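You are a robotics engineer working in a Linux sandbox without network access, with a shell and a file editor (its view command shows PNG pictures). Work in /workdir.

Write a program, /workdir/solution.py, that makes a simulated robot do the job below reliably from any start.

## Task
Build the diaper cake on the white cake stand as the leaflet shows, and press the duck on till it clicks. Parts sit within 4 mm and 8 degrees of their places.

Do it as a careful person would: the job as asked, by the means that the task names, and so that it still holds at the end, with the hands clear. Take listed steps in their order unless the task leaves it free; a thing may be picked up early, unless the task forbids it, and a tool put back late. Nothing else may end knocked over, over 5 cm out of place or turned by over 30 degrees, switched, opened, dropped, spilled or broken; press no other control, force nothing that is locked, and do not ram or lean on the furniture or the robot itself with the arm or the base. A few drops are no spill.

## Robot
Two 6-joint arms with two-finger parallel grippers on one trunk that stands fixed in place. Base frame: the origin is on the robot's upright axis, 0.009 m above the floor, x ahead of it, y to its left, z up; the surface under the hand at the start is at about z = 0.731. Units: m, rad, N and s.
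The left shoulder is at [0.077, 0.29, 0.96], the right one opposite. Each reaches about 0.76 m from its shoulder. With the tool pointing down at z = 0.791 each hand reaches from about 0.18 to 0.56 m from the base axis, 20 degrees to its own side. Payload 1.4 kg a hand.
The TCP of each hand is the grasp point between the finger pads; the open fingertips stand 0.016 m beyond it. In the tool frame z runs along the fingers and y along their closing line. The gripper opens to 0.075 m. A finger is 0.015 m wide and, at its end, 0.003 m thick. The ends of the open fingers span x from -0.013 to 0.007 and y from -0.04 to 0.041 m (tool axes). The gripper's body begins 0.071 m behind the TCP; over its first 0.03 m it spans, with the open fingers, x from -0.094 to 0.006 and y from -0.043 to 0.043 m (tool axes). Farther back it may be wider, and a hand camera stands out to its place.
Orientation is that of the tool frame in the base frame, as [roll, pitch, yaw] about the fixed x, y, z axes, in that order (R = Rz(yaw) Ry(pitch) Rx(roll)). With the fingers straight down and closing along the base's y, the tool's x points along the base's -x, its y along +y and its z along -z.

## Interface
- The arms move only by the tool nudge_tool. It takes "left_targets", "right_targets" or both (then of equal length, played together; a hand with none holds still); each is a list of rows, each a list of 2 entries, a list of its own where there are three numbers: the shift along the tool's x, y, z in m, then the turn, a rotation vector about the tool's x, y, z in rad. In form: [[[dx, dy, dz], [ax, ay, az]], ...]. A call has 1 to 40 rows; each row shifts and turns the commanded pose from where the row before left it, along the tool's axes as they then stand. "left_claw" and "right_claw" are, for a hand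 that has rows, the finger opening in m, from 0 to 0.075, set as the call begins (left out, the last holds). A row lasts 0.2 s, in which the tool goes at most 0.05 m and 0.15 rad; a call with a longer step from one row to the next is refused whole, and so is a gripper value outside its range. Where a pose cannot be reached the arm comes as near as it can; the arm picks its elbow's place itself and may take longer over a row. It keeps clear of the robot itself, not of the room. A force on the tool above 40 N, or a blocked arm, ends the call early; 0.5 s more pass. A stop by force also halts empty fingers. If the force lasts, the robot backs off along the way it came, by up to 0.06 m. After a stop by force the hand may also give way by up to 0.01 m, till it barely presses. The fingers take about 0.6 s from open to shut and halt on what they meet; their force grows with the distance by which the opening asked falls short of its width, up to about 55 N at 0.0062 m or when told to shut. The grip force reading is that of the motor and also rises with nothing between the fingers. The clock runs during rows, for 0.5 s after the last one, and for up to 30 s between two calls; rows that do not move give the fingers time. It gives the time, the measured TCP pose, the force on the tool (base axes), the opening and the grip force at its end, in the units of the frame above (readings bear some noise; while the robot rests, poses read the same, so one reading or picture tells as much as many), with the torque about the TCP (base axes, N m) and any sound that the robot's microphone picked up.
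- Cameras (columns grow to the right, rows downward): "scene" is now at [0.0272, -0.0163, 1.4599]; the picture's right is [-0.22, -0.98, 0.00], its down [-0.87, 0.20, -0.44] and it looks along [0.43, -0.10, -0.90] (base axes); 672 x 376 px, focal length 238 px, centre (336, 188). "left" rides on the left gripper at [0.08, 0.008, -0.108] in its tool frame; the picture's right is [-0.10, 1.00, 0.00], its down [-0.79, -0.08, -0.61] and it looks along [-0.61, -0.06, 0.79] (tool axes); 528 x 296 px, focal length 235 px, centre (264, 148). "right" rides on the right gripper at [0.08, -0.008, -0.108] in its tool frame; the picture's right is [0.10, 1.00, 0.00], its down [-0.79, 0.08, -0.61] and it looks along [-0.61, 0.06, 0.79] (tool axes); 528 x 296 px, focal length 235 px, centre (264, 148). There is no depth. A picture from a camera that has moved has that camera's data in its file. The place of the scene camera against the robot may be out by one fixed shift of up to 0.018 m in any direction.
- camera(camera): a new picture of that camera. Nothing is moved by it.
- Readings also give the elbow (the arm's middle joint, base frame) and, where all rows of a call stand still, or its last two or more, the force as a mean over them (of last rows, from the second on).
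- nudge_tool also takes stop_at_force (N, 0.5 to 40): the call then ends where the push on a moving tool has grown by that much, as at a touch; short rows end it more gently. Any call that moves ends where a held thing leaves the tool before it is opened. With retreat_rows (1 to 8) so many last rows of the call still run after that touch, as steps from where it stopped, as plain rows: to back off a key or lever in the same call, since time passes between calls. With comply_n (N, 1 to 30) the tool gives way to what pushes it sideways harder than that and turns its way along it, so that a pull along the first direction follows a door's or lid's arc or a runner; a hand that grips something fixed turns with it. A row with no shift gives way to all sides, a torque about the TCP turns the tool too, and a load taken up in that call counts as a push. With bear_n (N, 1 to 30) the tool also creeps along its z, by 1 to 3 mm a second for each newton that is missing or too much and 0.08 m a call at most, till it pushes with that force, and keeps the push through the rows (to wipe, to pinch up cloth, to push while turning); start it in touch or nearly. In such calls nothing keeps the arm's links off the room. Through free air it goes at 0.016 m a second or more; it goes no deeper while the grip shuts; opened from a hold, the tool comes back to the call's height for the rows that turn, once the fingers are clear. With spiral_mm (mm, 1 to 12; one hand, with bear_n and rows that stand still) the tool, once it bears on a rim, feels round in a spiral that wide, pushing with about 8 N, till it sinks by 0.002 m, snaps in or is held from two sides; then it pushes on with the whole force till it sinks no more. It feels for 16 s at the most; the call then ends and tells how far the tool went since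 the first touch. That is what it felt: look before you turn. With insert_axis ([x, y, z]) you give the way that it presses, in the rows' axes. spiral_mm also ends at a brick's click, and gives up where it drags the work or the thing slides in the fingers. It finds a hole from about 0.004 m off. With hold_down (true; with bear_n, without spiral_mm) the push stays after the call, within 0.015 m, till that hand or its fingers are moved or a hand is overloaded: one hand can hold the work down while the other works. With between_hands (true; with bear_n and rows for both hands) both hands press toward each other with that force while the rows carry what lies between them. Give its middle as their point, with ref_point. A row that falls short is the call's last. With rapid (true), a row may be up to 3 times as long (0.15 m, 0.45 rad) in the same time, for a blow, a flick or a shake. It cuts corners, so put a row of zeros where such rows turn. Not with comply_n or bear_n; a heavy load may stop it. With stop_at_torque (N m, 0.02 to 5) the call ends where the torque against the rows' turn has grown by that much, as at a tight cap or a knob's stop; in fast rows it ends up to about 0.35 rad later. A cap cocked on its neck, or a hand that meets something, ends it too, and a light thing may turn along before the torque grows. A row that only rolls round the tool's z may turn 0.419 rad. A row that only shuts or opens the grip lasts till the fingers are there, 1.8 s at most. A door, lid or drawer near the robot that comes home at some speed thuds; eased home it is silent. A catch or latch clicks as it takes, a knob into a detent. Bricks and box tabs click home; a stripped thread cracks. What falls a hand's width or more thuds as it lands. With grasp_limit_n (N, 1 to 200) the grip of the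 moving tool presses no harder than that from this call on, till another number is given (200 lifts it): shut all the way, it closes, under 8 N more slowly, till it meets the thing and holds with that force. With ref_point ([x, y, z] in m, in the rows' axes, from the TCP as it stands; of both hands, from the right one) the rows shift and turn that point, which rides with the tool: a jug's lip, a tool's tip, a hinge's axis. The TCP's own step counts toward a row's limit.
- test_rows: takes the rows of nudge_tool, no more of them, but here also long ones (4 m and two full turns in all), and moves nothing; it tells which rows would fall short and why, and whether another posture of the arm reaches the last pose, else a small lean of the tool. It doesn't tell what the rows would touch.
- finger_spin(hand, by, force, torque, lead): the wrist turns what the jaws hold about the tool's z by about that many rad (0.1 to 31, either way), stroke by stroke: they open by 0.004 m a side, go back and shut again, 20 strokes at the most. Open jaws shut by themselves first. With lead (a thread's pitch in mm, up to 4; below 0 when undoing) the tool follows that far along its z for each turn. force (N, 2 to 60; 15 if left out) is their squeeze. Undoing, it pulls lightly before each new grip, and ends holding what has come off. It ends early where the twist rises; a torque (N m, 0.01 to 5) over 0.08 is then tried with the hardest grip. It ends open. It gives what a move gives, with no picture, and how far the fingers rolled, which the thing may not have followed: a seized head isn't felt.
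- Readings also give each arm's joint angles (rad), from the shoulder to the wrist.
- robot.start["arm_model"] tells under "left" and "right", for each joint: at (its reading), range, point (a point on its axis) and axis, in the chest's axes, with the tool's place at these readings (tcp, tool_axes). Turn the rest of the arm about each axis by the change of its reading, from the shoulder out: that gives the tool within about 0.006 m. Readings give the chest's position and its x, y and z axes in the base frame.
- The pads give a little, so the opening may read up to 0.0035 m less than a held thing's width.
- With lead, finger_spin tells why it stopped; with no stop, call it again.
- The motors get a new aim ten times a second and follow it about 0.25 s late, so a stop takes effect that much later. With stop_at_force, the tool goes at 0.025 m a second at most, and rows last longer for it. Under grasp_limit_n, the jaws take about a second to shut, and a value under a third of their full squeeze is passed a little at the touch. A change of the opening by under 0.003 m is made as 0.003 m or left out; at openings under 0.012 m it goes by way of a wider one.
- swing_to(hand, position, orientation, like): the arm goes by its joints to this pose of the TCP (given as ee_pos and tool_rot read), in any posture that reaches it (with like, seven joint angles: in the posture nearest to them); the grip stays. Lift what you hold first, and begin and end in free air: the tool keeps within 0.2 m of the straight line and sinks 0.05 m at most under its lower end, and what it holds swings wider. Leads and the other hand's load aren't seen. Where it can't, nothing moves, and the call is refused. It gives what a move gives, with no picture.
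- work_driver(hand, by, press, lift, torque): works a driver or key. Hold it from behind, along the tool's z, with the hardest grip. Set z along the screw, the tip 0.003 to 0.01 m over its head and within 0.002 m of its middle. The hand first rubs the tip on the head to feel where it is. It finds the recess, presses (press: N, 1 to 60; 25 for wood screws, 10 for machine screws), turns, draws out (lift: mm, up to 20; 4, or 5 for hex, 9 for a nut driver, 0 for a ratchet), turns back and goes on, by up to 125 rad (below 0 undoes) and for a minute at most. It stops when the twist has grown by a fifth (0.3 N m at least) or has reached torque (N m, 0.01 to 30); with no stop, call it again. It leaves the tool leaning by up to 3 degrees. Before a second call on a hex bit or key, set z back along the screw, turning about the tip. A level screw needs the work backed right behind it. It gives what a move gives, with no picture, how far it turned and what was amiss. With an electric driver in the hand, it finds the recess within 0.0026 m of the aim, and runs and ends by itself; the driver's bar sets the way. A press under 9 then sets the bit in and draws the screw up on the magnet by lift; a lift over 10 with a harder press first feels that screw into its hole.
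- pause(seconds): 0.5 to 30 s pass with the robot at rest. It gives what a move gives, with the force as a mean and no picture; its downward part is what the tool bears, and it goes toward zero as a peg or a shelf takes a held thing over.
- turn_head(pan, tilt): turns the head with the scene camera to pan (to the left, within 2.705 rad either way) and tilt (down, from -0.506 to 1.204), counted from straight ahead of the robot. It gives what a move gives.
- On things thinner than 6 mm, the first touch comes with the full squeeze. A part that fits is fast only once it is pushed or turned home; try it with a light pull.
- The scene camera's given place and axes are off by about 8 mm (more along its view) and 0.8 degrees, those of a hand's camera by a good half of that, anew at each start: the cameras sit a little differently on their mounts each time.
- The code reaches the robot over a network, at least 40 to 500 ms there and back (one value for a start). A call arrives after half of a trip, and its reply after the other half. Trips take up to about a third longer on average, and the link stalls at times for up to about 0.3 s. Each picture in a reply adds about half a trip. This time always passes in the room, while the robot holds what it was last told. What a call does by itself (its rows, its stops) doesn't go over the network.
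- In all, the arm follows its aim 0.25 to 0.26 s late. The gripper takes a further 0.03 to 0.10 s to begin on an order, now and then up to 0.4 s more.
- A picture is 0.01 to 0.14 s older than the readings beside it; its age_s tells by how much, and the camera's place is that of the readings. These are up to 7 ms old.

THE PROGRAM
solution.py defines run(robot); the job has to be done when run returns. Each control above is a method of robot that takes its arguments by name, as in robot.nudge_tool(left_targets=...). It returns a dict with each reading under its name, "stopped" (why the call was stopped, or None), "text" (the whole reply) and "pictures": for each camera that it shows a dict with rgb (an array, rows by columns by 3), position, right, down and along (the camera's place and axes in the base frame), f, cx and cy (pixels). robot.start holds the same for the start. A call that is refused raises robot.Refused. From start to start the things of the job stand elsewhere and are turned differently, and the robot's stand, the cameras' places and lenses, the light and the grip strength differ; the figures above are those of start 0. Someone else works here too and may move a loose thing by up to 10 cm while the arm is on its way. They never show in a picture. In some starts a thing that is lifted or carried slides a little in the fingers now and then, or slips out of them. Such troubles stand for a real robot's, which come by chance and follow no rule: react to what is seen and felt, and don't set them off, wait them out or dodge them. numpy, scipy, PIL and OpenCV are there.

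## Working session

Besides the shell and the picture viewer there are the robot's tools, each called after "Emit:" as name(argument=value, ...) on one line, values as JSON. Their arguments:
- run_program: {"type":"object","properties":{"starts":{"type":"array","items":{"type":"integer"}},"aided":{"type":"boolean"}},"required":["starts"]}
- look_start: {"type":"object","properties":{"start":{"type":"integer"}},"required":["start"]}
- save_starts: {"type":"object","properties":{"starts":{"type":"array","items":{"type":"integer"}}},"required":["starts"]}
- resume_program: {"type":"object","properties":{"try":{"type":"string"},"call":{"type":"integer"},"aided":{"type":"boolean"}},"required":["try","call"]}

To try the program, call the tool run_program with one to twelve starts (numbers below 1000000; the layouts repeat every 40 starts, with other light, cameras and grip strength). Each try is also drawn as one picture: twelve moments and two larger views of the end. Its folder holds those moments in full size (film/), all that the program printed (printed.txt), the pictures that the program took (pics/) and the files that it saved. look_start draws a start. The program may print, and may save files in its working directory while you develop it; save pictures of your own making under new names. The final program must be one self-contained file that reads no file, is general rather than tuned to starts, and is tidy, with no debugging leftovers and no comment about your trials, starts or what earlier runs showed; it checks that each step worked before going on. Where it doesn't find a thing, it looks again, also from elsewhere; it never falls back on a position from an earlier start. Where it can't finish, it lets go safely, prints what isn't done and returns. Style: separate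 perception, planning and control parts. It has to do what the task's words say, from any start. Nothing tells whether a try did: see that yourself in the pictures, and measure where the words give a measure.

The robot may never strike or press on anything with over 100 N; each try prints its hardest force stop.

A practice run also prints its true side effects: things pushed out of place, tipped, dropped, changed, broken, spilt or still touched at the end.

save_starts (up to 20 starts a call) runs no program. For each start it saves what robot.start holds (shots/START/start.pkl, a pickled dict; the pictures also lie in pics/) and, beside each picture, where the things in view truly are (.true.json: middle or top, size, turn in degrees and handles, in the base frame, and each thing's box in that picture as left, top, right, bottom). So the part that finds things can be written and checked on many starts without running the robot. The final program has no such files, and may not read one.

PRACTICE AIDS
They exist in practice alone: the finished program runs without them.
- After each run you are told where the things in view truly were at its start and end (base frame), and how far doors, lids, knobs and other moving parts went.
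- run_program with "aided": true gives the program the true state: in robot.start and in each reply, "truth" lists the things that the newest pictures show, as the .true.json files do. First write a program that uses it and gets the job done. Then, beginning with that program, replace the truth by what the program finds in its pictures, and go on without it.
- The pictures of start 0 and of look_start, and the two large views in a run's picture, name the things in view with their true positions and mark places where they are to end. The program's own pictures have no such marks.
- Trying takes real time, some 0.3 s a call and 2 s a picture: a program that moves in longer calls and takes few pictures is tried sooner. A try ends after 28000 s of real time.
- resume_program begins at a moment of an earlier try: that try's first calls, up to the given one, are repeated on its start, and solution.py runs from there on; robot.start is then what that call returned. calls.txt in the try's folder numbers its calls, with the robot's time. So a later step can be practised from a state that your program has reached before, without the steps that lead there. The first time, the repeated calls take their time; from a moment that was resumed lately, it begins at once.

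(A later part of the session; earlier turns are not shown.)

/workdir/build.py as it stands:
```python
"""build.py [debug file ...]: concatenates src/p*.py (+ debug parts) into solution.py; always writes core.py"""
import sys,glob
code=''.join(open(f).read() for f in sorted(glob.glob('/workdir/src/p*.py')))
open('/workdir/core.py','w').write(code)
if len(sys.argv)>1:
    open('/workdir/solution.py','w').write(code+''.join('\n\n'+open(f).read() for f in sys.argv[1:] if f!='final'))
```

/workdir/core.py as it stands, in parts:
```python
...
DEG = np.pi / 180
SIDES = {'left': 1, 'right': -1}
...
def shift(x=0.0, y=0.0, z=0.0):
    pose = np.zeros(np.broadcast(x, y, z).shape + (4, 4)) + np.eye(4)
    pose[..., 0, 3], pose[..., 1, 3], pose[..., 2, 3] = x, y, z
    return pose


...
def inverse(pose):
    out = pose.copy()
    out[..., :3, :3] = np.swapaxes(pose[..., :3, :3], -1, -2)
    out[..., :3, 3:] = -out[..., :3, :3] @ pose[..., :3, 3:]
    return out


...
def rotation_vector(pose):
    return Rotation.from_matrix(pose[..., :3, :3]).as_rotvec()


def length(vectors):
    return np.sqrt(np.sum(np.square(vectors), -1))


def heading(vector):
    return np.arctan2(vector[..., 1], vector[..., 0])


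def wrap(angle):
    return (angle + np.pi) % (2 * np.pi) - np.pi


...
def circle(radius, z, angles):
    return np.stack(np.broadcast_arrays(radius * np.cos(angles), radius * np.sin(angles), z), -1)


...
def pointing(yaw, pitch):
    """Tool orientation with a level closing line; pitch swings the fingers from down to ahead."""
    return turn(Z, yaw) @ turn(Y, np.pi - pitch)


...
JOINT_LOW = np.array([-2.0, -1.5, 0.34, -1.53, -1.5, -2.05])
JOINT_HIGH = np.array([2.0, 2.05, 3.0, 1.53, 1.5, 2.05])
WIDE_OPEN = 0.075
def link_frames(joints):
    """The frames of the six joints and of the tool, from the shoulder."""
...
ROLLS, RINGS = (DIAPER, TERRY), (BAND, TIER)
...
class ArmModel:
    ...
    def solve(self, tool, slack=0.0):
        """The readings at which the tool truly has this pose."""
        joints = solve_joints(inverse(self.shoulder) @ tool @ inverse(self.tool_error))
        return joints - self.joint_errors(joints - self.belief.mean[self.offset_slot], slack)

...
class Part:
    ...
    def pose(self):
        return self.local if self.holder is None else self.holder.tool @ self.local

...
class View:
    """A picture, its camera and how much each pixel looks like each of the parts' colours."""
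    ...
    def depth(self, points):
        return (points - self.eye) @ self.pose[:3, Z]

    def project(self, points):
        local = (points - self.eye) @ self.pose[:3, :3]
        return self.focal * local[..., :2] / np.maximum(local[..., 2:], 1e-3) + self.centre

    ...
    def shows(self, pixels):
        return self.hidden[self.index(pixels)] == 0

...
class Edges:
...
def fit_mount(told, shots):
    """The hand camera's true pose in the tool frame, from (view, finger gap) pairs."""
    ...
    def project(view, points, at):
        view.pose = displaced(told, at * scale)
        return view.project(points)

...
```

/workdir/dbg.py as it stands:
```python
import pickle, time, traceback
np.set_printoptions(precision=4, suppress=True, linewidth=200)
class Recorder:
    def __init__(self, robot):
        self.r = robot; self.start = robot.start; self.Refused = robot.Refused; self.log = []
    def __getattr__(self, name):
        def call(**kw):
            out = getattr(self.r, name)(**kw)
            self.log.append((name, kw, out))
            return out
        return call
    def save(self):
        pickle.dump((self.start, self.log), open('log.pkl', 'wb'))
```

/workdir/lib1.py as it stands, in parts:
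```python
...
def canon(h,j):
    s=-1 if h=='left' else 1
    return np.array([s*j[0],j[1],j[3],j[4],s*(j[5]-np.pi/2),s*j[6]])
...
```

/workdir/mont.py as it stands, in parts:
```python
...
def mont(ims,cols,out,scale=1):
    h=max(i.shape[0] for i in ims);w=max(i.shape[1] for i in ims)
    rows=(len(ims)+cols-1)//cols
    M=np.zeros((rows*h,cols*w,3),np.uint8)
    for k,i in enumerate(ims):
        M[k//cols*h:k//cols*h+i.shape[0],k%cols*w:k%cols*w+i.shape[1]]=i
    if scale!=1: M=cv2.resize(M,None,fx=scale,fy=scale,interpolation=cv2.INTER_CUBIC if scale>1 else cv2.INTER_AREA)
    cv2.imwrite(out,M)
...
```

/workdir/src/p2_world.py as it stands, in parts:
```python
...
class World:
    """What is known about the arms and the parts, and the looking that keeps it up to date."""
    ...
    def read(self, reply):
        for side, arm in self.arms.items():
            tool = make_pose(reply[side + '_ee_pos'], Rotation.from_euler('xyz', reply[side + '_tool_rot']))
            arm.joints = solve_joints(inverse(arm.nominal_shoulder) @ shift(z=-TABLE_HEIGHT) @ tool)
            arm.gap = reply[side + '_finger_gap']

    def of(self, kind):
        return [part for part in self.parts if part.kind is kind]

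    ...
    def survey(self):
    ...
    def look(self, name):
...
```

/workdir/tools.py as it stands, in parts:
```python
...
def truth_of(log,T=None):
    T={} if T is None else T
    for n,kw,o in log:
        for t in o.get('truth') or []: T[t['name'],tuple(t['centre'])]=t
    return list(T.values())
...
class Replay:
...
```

View /workdir/v/a.png

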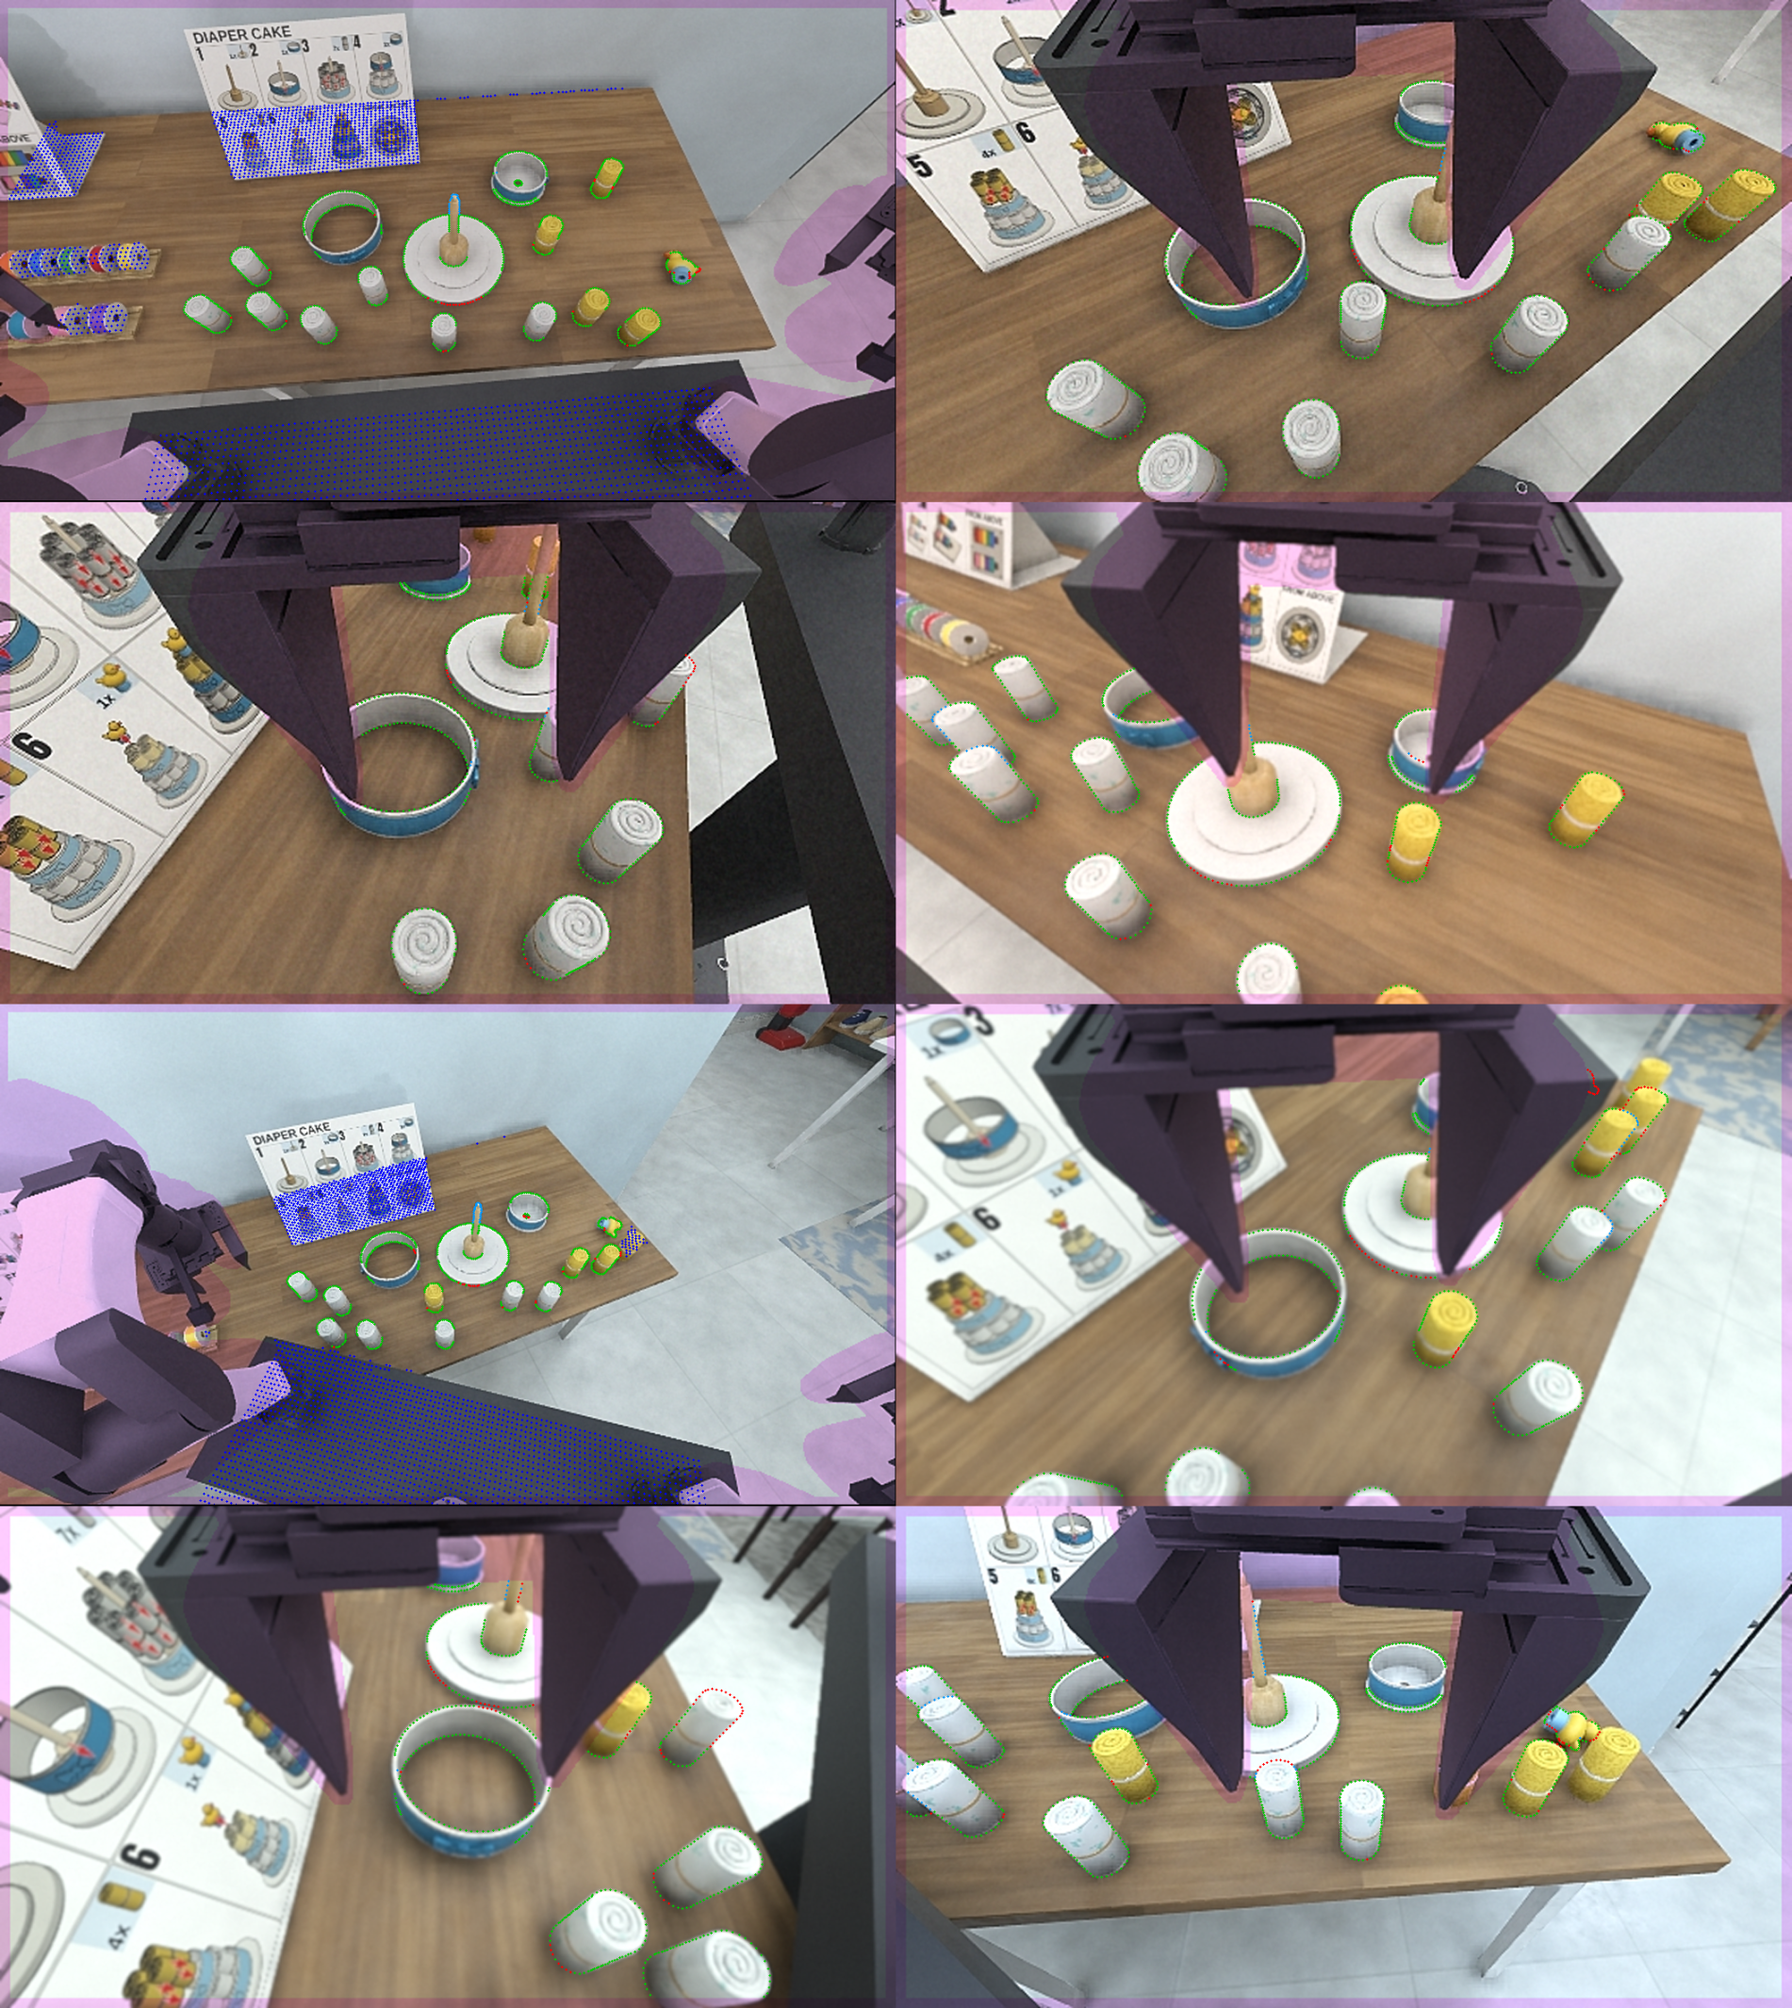

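```bash
cd /workdir && python - <<'EOF'
from tools import *
from lib1 import canon
for s in (33,14):
    R=Replay(f'runs/010_start{s}/log.pkl');w=World(R);L=[];P=[]
    for n,kw,o in R.log[-53:]:
        w.read(o);L.append(np.r_[o['q'],w.arms['right'].joints,canon('right',o['right_joint angles'])]);P.append(np.r_[link_frames(o['q'])[6,:3,3],o['right_ee_pos']])
    L=np.array(L)*1e3;P=np.array(P)*1e3;print((L[:,6:12]-L[:,12:]).std(0),(L[:,6:12]-L[:,12:]).mean(0))
    for j in range(6): print(j,' '.join(f'{x:.0f}' for x in np.diff(L[:,12+j])))
    for j in (0,3,2,5): print('p',j,' '.join(f'{x:.1f}' for x in np.diff(P[:22,j])))
print(R.log[-45][2]['text'])
EOF
```

```text
[0.5763 0.9591 1.6246 1.5893 0.9353 0.8092] [ 0.2009  0.1393  0.0507 -0.1229  0.1785  0.1291]
0 1 0 2 0 2 0 2 1 2 2 2 3 4 1 0 2 0 0 -3 3 -2 -3 0 0 -2 -2 -1 -2 -2 -2 -3 -2 -2 -1 -2 -2 2 2 1 7 6 5 7 7 0 -5 -4 -7 -5 -5 -7 -5
1 7 0 7 0 2 0 0 16 0 -2 2 7 -2 0 0 0 0 0 2 0 0 0 0 0 -2 0 0 0 0 2 -2 0 0 0 0 0 -2 2 2 -2 2 -2 5 2 0 2 -2 0 0 0 -5 0
2 -9 2 -8 1 -1 0 0 -25 0 2 -2 -5 2 0 0 0 0 0 -2 0 0 0 0 0 3 -1 0 0 0 0 12 0 0 0 0 0 3 0 -3 2 -6 2 -14 0 -2 -3 2 1 0 7 16 0
3 0 -4 2 0 0 0 0 12 0 0 0 4 -2 0 0 0 0 0 2 0 0 -2 2 -2 -5 2 0 0 0 0 -14 0 0 0 0 0 -2 2 8 0 4 -2 14 0 0 2 -4 -1 0 -9 -14 2
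4 0 0 5 0 2 1 2 2 1 2 0 9 2 1 0 2 0 0 0 0 0 0 0 -2 -3 -2 0 -2 0 -1 -4 -2 -1 -2 0 -2 0 0 2 5 5 4 9 1 0 -1 0 -7 -2 -5 -12 -6
5 0 0 0 0 0 2 0 7 1 2 0 4 0 1 0 2 0 0 0 0 0 0 0 0 -7 0 -2 -1 0 -2 -7 -2 -2 0 -1 -2 0 0 2 8 9 4 8 0 0 0 -1 -11 -2 -8 -4 -5
p 0 0.0 0.0 0.0 0.0 0.0 0.0 0.0 0.0 0.0 0.0 0.0 0.0 0.0 0.0 -0.0 -0.0 0.0 0.0 -0.0 -0.0 -0.0
p 3 1.6 0.5 1.6 -0.1 0.0 0.0 0.1 2.6 0.0 -0.2 0.0 0.7 0.0 -0.3 0.0 0.1 0.0 0.0 0.3 0.1 0.3
p 2 -0.6 -0.6 -0.6 -0.6 -0.6 -0.6 -0.6 -0.6 -0.6 -0.6 -0.6 -0.6 -0.6 -0.6 -0.6 -0.6 0.6 0.6 0.6 0.6 0.6
p 5 -0.1 0.3 -1.5 0.1 -0.9 0.1 -0.1 -0.4 -0.5 0.3 -0.7 -1.2 0.2 0.0 0.0 0.1 0.0 0.0 -0.8 0.1 0.3
[0.5962 0.9833 1.6697 1.6782 0.9811 0.8546] [ 0.0287 -0.0189 -0.2314  0.1478 -0.0855  0.1062]
0 2 0 2 0 3 2 0 3 4 0 3 2 2 2 3 2 2 -2 -2 -2 0 0 -1 -2 -4 -1 -2 -4 -1 -2 -2 -2 0 -1 0 -4 0 4 1 6 5 7 5 5 0 -5 0 -7 -5 -7 -4 -10
1 4 3 0 0 4 2 0 1 11 0 0 2 -2 0 9 3 0 -2 0 0 0 0 0 0 0 0 0 -1 0 0 0 0 -4 2 0 -2 0 2 0 0 0 3 0 11 -2 0 0 -2 -1 1 -5 -9
2 -3 -5 0 0 -4 -2 0 -1 -16 0 0 -2 2 0 -11 0 0 2 0 0 0 0 0 7 0 0 0 2 0 0 0 0 14 0 0 0 7 -4 0 -5 -3 -20 2 -7 0 2 0 2 7 -2 10 9
3 2 0 0 -4 0 0 0 0 11 0 0 0 -2 0 11 1 0 -3 0 0 0 0 0 -12 -2 2 0 -4 0 0 0 0 -16 0 0 0 -1 5 0 3 6 15 0 7 0 -7 2 -3 -4 0 -9 -7
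4 0 0 2 1 7 4 0 3 5 0 2 2 0 2 5 2 0 -2 0 0 0 0 0 -4 -1 -2 0 -7 -2 -2 0 -1 1 -1 0 -4 2 0 0 5 0 7 2 10 0 -1 0 -7 -7 -4 -2 -13
5 0 0 0 0 1 0 0 2 5 0 4 0 2 1 2 4 0 -2 0 0 0 0 -2 -2 -1 0 -2 -5 -2 0 -2 -2 -5 -2 0 -1 0 1 0 11 0 9 3 7 0 0 -2 -8 -6 -3 -11 -5
p 0 0.0 0.0 0.0 0.0 0.0 0.0 0.0 0.0 0.0 0.0 0.0 0.0 0.0 0.0 -0.0 -0.0 0.0 0.0 -0.0 -0.0 -0.0
p 3 0.8 1.0 0.0 0.4 0.4 0.7 0.0 0.1 1.4 0.0 0.3 0.3 -0.1 0.0 -0.2 -0.3 0.0 0.6 -0.2 0.0 -0.1
p 2 -0.6 -0.6 -0.6 -0.6 -0.6 -0.6 -0.6 -0.6 -0.6 -0.6 -0.6 -0.6 -0.6 -0.6 -0.6 -0.6 0.6 0.6 0.6 0.6 0.6
p 5 -0.3 -0.4 -0.2 0.1 -0.5 -0.1 0.1 -0.7 -0.3 0.1 -0.3 -0.1 -0.1 0.4 -2.5 -1.2 0.0 0.6 -0.3 0.0 -0.1
time: 44.2
left_ee_pos: [0.2004, 0.477, 1.0208]
left_tool_rot: [3.135, 0.435, -2.236]
left_contact_force: [2.7, 0.9, 1.5]
left_moment: [0.01, 0.02, 0.03]
left_finger_gap: 0.075
left_grip_force: 0.0
left_joint angles: [-0.894, -0.396, 0.0, 1.993, 1.11, 1.583, 0.012]
left_elbow: [0.0089, 0.236, 1.204]
right_ee_pos: [0.6279, -0.3193, 0.9336]
right_tool_rot: [-3.128, 0.754, 2.866]
right_contact_force: [-3.9, -1.4, -0.5]
right_moment: [0.02, 0.03, 0.03]
right_finger_gap: 0.075
right_grip_force: 0.0
right_joint angles: [0.01, 0.696, 0.0, 1.203, 0.511, 1.78, 0.211]
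right_elbow: [0.2491, -0.2979, 1.162]
right joints allow a turn about the tool's z of: [1.745, -2.269]
chest position: [-0.0001, -0.0001, 0.96]
chest axes: [[1.0, 0.0, 0.0], [0.0, 1.0, 0.0], [0.0, 0.0, 1.0]]
head pan, tilt: [0.262, 0.988]
```

```bash
cd /workdir && cat > src/p4_control.py <<'EOF'


# ======================================================================================
# Control: friction makes each joint trail its aim, so the aim leads by what was last needed.
# ======================================================================================

class Arm:
    PLAY = np.array([.004, .012, .011, .008, .007, .006])
    ROW_SHIFT, ROW_TURN, MOST_ROWS = 0.048, 0.145, 32

    def __init__(self, world, side):
        self.world, self.side, self.model = world, side, world.arms[side]
        self.aim, self.wanted = self.model.joints.copy(), self.model.joints.copy()
        self.way = np.ones(6, int)  # the way that each joint was last driven
        self.lead = np.array([0 * self.PLAY, self.PLAY, -self.PLAY])  # by way, then by joint
        self.reply = world.robot.start

    @staticmethod
    def steps(path):
        tools = link_frames(np.asarray(path))[:, 6]
        moves = inverse(tools[:-1]) @ tools[1:]
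        return np.stack([moves[:, :3, 3], rotation_vector(moves)], 1)

    def row_counts(self, path):
        return (length(self.steps(path)) / [self.ROW_SHIFT, self.ROW_TURN]).max(1)

    def send(self, aims, claw=None, rest=0, **options):
        """Drives the aim through these joint angles. Tells whether the call ran to its end."""
        path = [self.aim]
        for aim in aims:
            count = int(1.1 * self.row_counts([path[-1], aim])[0]) + 1
            path += list(np.linspace(path[-1], aim, count + 1)[1:])
        path += [path[-1]] * rest
        if claw is not None:
            options[self.side + '_claw'] = float(np.clip(claw, 0, WIDE_OPEN))
        for first in range(0, len(path) - 1, self.MOST_ROWS):
            stretch = path[first:first + self.MOST_ROWS + 1]
            options[self.side + '_targets'] = self.steps(stretch).round(7).tolist()
            self.reply = self.world.robot.nudge_tool(**options)
            self.world.read(self.reply)
            self.aim = stretch[-1]
            if self.reply['stopped'] or any('out of reach' in key for key in self.reply):
                self.aim = self.wanted = self.model.joints.copy()
                return False
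        return True

    def drive(self, path, free=True, **options):
        """Takes the joints through these angles, one row each. In free air it learns the leads."""
        aims, turning_point = [], self.model.joints
        moved = np.zeros(6, bool)
        for joints in path:
            going = abs(joints - turning_point) > .003
            self.way = np.where(going, np.sign(joints - turning_point), self.way).astype(int)
            turning_point, moved = np.where(going, joints, turning_point), moved | going
            aims.append(np.where(moved, joints + self.lead[self.way, range(6)], self.aim))
        self.wanted = np.array(path[-1])
        done = self.send(np.clip(aims, JOINT_LOW - .005, JOINT_HIGH + .005), **options)
        self.model.slack = self.way.astype(float)
        if done and free:
            self.lead[self.way, range(6)] += .6 * moved * np.clip(self.wanted - self.model.joints, -.02, .02)
        return done

    def follow(self, corners, pace=1.0, **options):
        """Goes along straight lines in joint space, easing in and out."""
        corners = np.vstack([self.model.joints, corners])
        dense = np.vstack([corners[:1]] + [np.linspace(a, b, 9)[1:] for a, b in zip(corners, corners[1:])])
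        covered_rows = np.r_[0, np.cumsum(self.row_counts(dense) + 1e-9)]
        count = int(covered_rows[-1] / (.8 * pace)) + 3
        speeds = np.minimum(np.minimum(np.arange(count), np.arange(count)[::-1]) + .7, 2.5)
        marks = np.cumsum(speeds) / speeds.sum() * covered_rows[-1]
        return self.drive(np.transpose([np.interp(marks, covered_rows, column) for column in dense.T]), **options)
EOF
cat > e2.py <<'EOF'
def run(robot):
    robot = Recorder(robot); out = []
    try:
        w = World(robot); a = Arm(w, 'right'); m = a.model; rng = np.random.default_rng(0)
        Arm(w, 'left').follow([[.9, -.4, 2.0, 1.1, 0, 0]])
        for trial in range(24):
            r, pitch = [(.42, 20), (.5, 45), (.58, 50)][trial % 3]; sw = rng.uniform(-.5, -.1)
            T = shift(.06 + r * np.cos(sw), -.3 + r * np.sin(sw), rng.uniform(.15, .22)) @ pointing(sw + rng.uniform(-.6, .6), pitch * DEG)
            q = m.solve(T); q0 = m.solve(shift(z=.03) @ T); a.follow([q0]); a.follow([q], .3)
            way = np.where(q - q0 > 0, 1, -1); mode = trial // 3 % 4; E = []
            for it in range(7):
                E.append(np.r_[(link_frames(m.joints)[6] - link_frames(q)[6])[:3, 3], m.joints - q])
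                if it == 6: break
                if mode == 0: a.drive([q - way * k * a.PLAY for k in (1, 1, .6, .25, 0)])
                if mode == 1: a.drive([q - way * k * a.PLAY for k in (1, 2, 2, 1, 0)])
                if mode == 2: a.drive([q - way * k * a.PLAY for k in (2, 3, 3, 2.2, 1.4, .8, .35, 0)])
                if mode == 3:
                    b = 0 * q if it == 0 else b + (q - m.joints) / it
                    a.send([q + b + way * k * a.PLAY for k in (-2, 1.6, -1.3, 1, -.8, .6, -.4, 0)])
            out.append((mode, r, np.array(E) * 1e3))
    except Exception: traceback.print_exc()
    pickle.dump(out, open('out.pkl', 'wb')); robot.save()
EOF
python build.py dbg.py e2.py
```

```text
(no output)
```

Emit:
run_program(starts=[33,14], aided=true)

```text
start 33: the program ran to its end; ended at 428 s after 193 calls; force stops 0; side effects: none; picture: runs/011_start33/film.png
truly, at the start (base frame, m): cake stand middle [0.434, -0.039, 0.837], turned -94.0 degrees; ribbon band middle [0.513, 0.178, 0.755], turned -73.0 degrees; cake tier middle [0.614, -0.202, 0.754], turned 0.0 degrees; diaper roll middle [0.337, 0.405, 0.775], turned -146.0 degrees; diaper roll middle [0.367, 0.114, 0.775], turned -160.0 degrees; diaper roll middle [0.273, -0.175, 0.775], turned -24.0 degrees; diaper roll middle [0.268, -0.007, 0.775], turned -114.0 degrees; diaper roll middle [0.3, 0.208, 0.775], turned -179.0 degrees; diaper roll middle [0.334, 0.302, 0.775], turned 12.0 degrees; diaper roll middle [0.428, 0.344, 0.775], turned 5.0 degrees; terry roll middle [0.249, -0.344, 0.775], turned 172.0 degrees; terry roll middle [0.292, -0.27, 0.775], turned 180.0 degrees; terry roll middle [0.577, -0.379, 0.775], turned 171.0 degrees; terry roll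 middle [0.447, -0.225, 0.775], turned 37.0 degrees; duck topper middle [0.372, -0.478, 0.749], turned 62.0 degrees
truly, at the end (base frame, m): cake stand middle [0.434, -0.039, 0.837], turned -94.0 degrees; ribbon band middle [0.513, 0.178, 0.755], turned -73.0 degrees; cake tier middle [0.614, -0.202, 0.754], turned 0.0 degrees; diaper roll middle [0.337, 0.405, 0.775], turned -146.0 degrees; diaper roll middle [0.367, 0.114, 0.775], turned -160.0 degrees; diaper roll middle [0.273, -0.175, 0.775], turned -24.0 degrees; diaper roll middle [0.268, -0.007, 0.775], turned -114.0 degrees; diaper roll middle [0.3, 0.208, 0.775], turned -179.0 degrees; diaper roll middle [0.334, 0.302, 0.775], turned 12.0 degrees; diaper roll middle [0.428, 0.344, 0.775], turned 5.0 degrees; terry roll middle [0.249, -0.344, 0.775], turned 172.0 degrees; terry roll middle [0.292, -0.27, 0.775], turned 180.0 degrees; terry roll middle [0.577, -0.379, 0.775], turned 171.0 degrees; terry roll middle [0.447, -0.225, 0.775], turned 37.0 degrees; duck topper middle [0.372, -0.478, 0.749], turned 62.0 degrees; wide purple spool middle [0.349, 0.588, 0.767], turned -1.0 degrees

start 14: the program ran to its end; ended at 385 s after 193 calls; force stops 0; side effects: none; picture: runs/011_start14/film.png
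truly, at the start (base frame, m): cake stand middle [0.473, 0.15, 0.84], turned -77.0 degrees; ribbon band middle [0.508, 0.467, 0.758], turned -72.0 degrees; cake tier middle [0.719, 0.056, 0.757], turned -46.0 degrees; diaper roll middle [0.501, 0.339, 0.778], turned -77.0 degrees; diaper roll middle [0.29, 0.405, 0.778], turned -151.0 degrees; diaper roll middle [0.299, 0.332, 0.778], turned 175.0 degrees; diaper roll middle [0.358, 0.272, 0.778], turned 132.0 degrees; diaper roll middle [0.397, 0.361, 0.778], turned 51.0 degrees; diaper roll middle [0.354, 0.452, 0.778], turned -109.0 degrees; diaper roll middle [0.237, 0.569, 0.778], turned -148.0 degrees; terry roll middle [0.334, 0.04, 0.778], turned -150.0 degrees; terry roll middle [0.658, -0.18, 0.778], turned 59.0 degrees; terry roll middle [0.622, -0.314, 0.778], turned -146.0 degrees; terry roll middle [0.533, 0.011, 0.778], turned -5.0 degrees; duck topper middle [0.47, -0.23, 0.752], turned 93.0 degrees
truly, at the end (base frame, m): cake stand middle [0.473, 0.15, 0.84], turned -77.0 degrees; ribbon band middle [0.508, 0.467, 0.758], turned -72.0 degrees; cake tier middle [0.719, 0.056, 0.757], turned -46.0 degrees; diaper roll middle [0.501, 0.339, 0.778], turned -77.0 degrees; diaper roll middle [0.29, 0.405, 0.778], turned -151.0 degrees; diaper roll middle [0.299, 0.332, 0.778], turned 175.0 degrees; diaper roll middle [0.358, 0.272, 0.778], turned 132.0 degrees; diaper roll middle [0.397, 0.361, 0.778], turned 51.0 degrees; diaper roll middle [0.354, 0.452, 0.778], turned -109.0 degrees; diaper roll middle [0.237, 0.569, 0.778], turned -148.0 degrees; terry roll middle [0.334, 0.04, 0.778], turned -150.0 degrees; terry roll middle [0.658, -0.18, 0.778], turned 59.0 degrees; terry roll middle [0.622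, -0.314, 0.778], turned -146.0 degrees; terry roll middle [0.533, 0.011, 0.778], turned -5.0 degrees; duck topper middle [0.47, -0.23, 0.752], turned 93.0 degrees; wide purple spool middle [0.236, 0.75, 0.77], turned 13.0 degrees
```

```bash
cd /workdir && python - <<'EOF'
from tools import *
for s in (33,14):
    out=pickle.load(open(f'runs/011_start{s}/out.pkl','rb'))
    for mode in range(4):
        E=np.array([e for m,r,e in out if m==mode]);print(s,mode,np.sqrt((E[...,:2]**2).sum(-1).mean(0)),np.sqrt((E[:,3:]**2).mean((0,1))))
EOF
```

```text
33 0 [1.84 1.34 1.18 0.98 0.75 0.5  1.12] [0.66 0.57 0.92 1.17 2.23 3.61 2.93 2.2  2.11]
33 1 [1.99 1.41 1.32 1.04 1.34 1.43 1.14] [1.04 0.69 1.83 1.51 5.62 6.8  4.97 2.98 3.04]
33 2 [1.53 1.2  0.8  1.25 0.99 0.75 0.82] [0.74 0.63 1.63 1.94 3.27 5.42 4.94 3.9  2.72]
33 3 [1.48 3.47 1.12 0.58 1.04 1.39 0.88] [0.81 0.61 1.4  1.44 2.57 4.93 4.71 1.67 2.54]
14 0 [1.64 1.19 0.77 1.18 1.17 0.67 0.7 ] [0.82 0.5  1.56 0.95 3.77 5.5  4.49 2.89 2.49]
14 1 [1.48 1.64 1.25 1.01 1.2  0.88 1.17] [0.8  0.72 1.35 1.52 5.02 7.6  5.92 3.31 2.51]
14 2 [1.83 1.15 1.11 0.83 0.75 0.76 0.97] [0.63 0.54 1.33 1.43 3.87 5.05 4.57 2.41 2.6 ]
14 3 [1.55 1.77 0.7  1.33 1.32 0.81 1.17] [0.97 0.66 1.29 1.19 2.65 5.15 3.85 2.53 3.21]
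```

```bash
cd /workdir && cat >> tools.py <<'EOF'
def replay_cal(s,run='010'):
    R=Replay(f'runs/{run}_start{s}/log.pkl');w=World(R);T=truth_of(R.log);shots={h:[] for h in SIDES};V=[]
    for n,kw,o in R.log:
        if n=='nudge_tool':
            w.read(o);h='left' if 'left_targets' in kw else 'right';w.arms[h].slack=o['slack'];continue
        R.cur=o;c=kw['camera']
        if c=='scene': w.survey();V.append(w.room.view)
        elif not w.parts:
            shots[c].append((View(o['pictures'][c]),w.arms[c].gap))
            if len(shots[c])==2: w.arms[c].mount=fit_mount(w.arms[c].mount,shots[c])
        else: V.append(w.look(c)[0])
    return w,V,T
EOF
python - <<'EOF'
from tools import *
ims=[]
for s in (33,16,14,35):
    w,V,T=replay_cal(s)
    for k in RINGS:
        p=w.of(k)[0];yaw=[t['yaw'] for t in T if t['name']==k.name][0]*DEG-np.pi/2
        for v in V:
            c=p.pose[:3,3]+circle(k.tubes[-1][1],.023,yaw);u=v.project(c);a=wrap(heading(v.eye-c)-yaw)/DEG
            if v.shows(u) and abs(a)<135:
                r=.04*v.focal/v.depth(c);im=cv2.getRectSubPix(v.rgb,(int(2*r),int(2*r)),tuple(map(float,u)))
                im=cv2.resize(im,(150,150),interpolation=cv2.INTER_CUBIC).clip(0,255).astype(np.uint8)[...,::-1]
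                im=(im if v.name=='scene' else im[::-1,::-1]).copy();cv2.putText(im,f'{v.name[0]} {a:.0f} {v.depth(c):.2f}',(2,12),0,.45,(0,0,255));ims.append(im)
mont.mont(ims,10,'v/b.png')
A=cv2.imread('runs/004_start0/pics/037_right.png')[::-1,::-1][130:215,200:335];B=cv2.imread('runs/004_start0/pics/032_right.png')[::-1,::-1][150:245,205:320]
mont.mont([cv2.imread('v/b.png'),np.hstack([cv2.resize(A,(720,450),interpolation=2),cv2.resize(B,(545,450),interpolation=2)])],1,'v/a.png')
EOF
```

```text
(no output)
```

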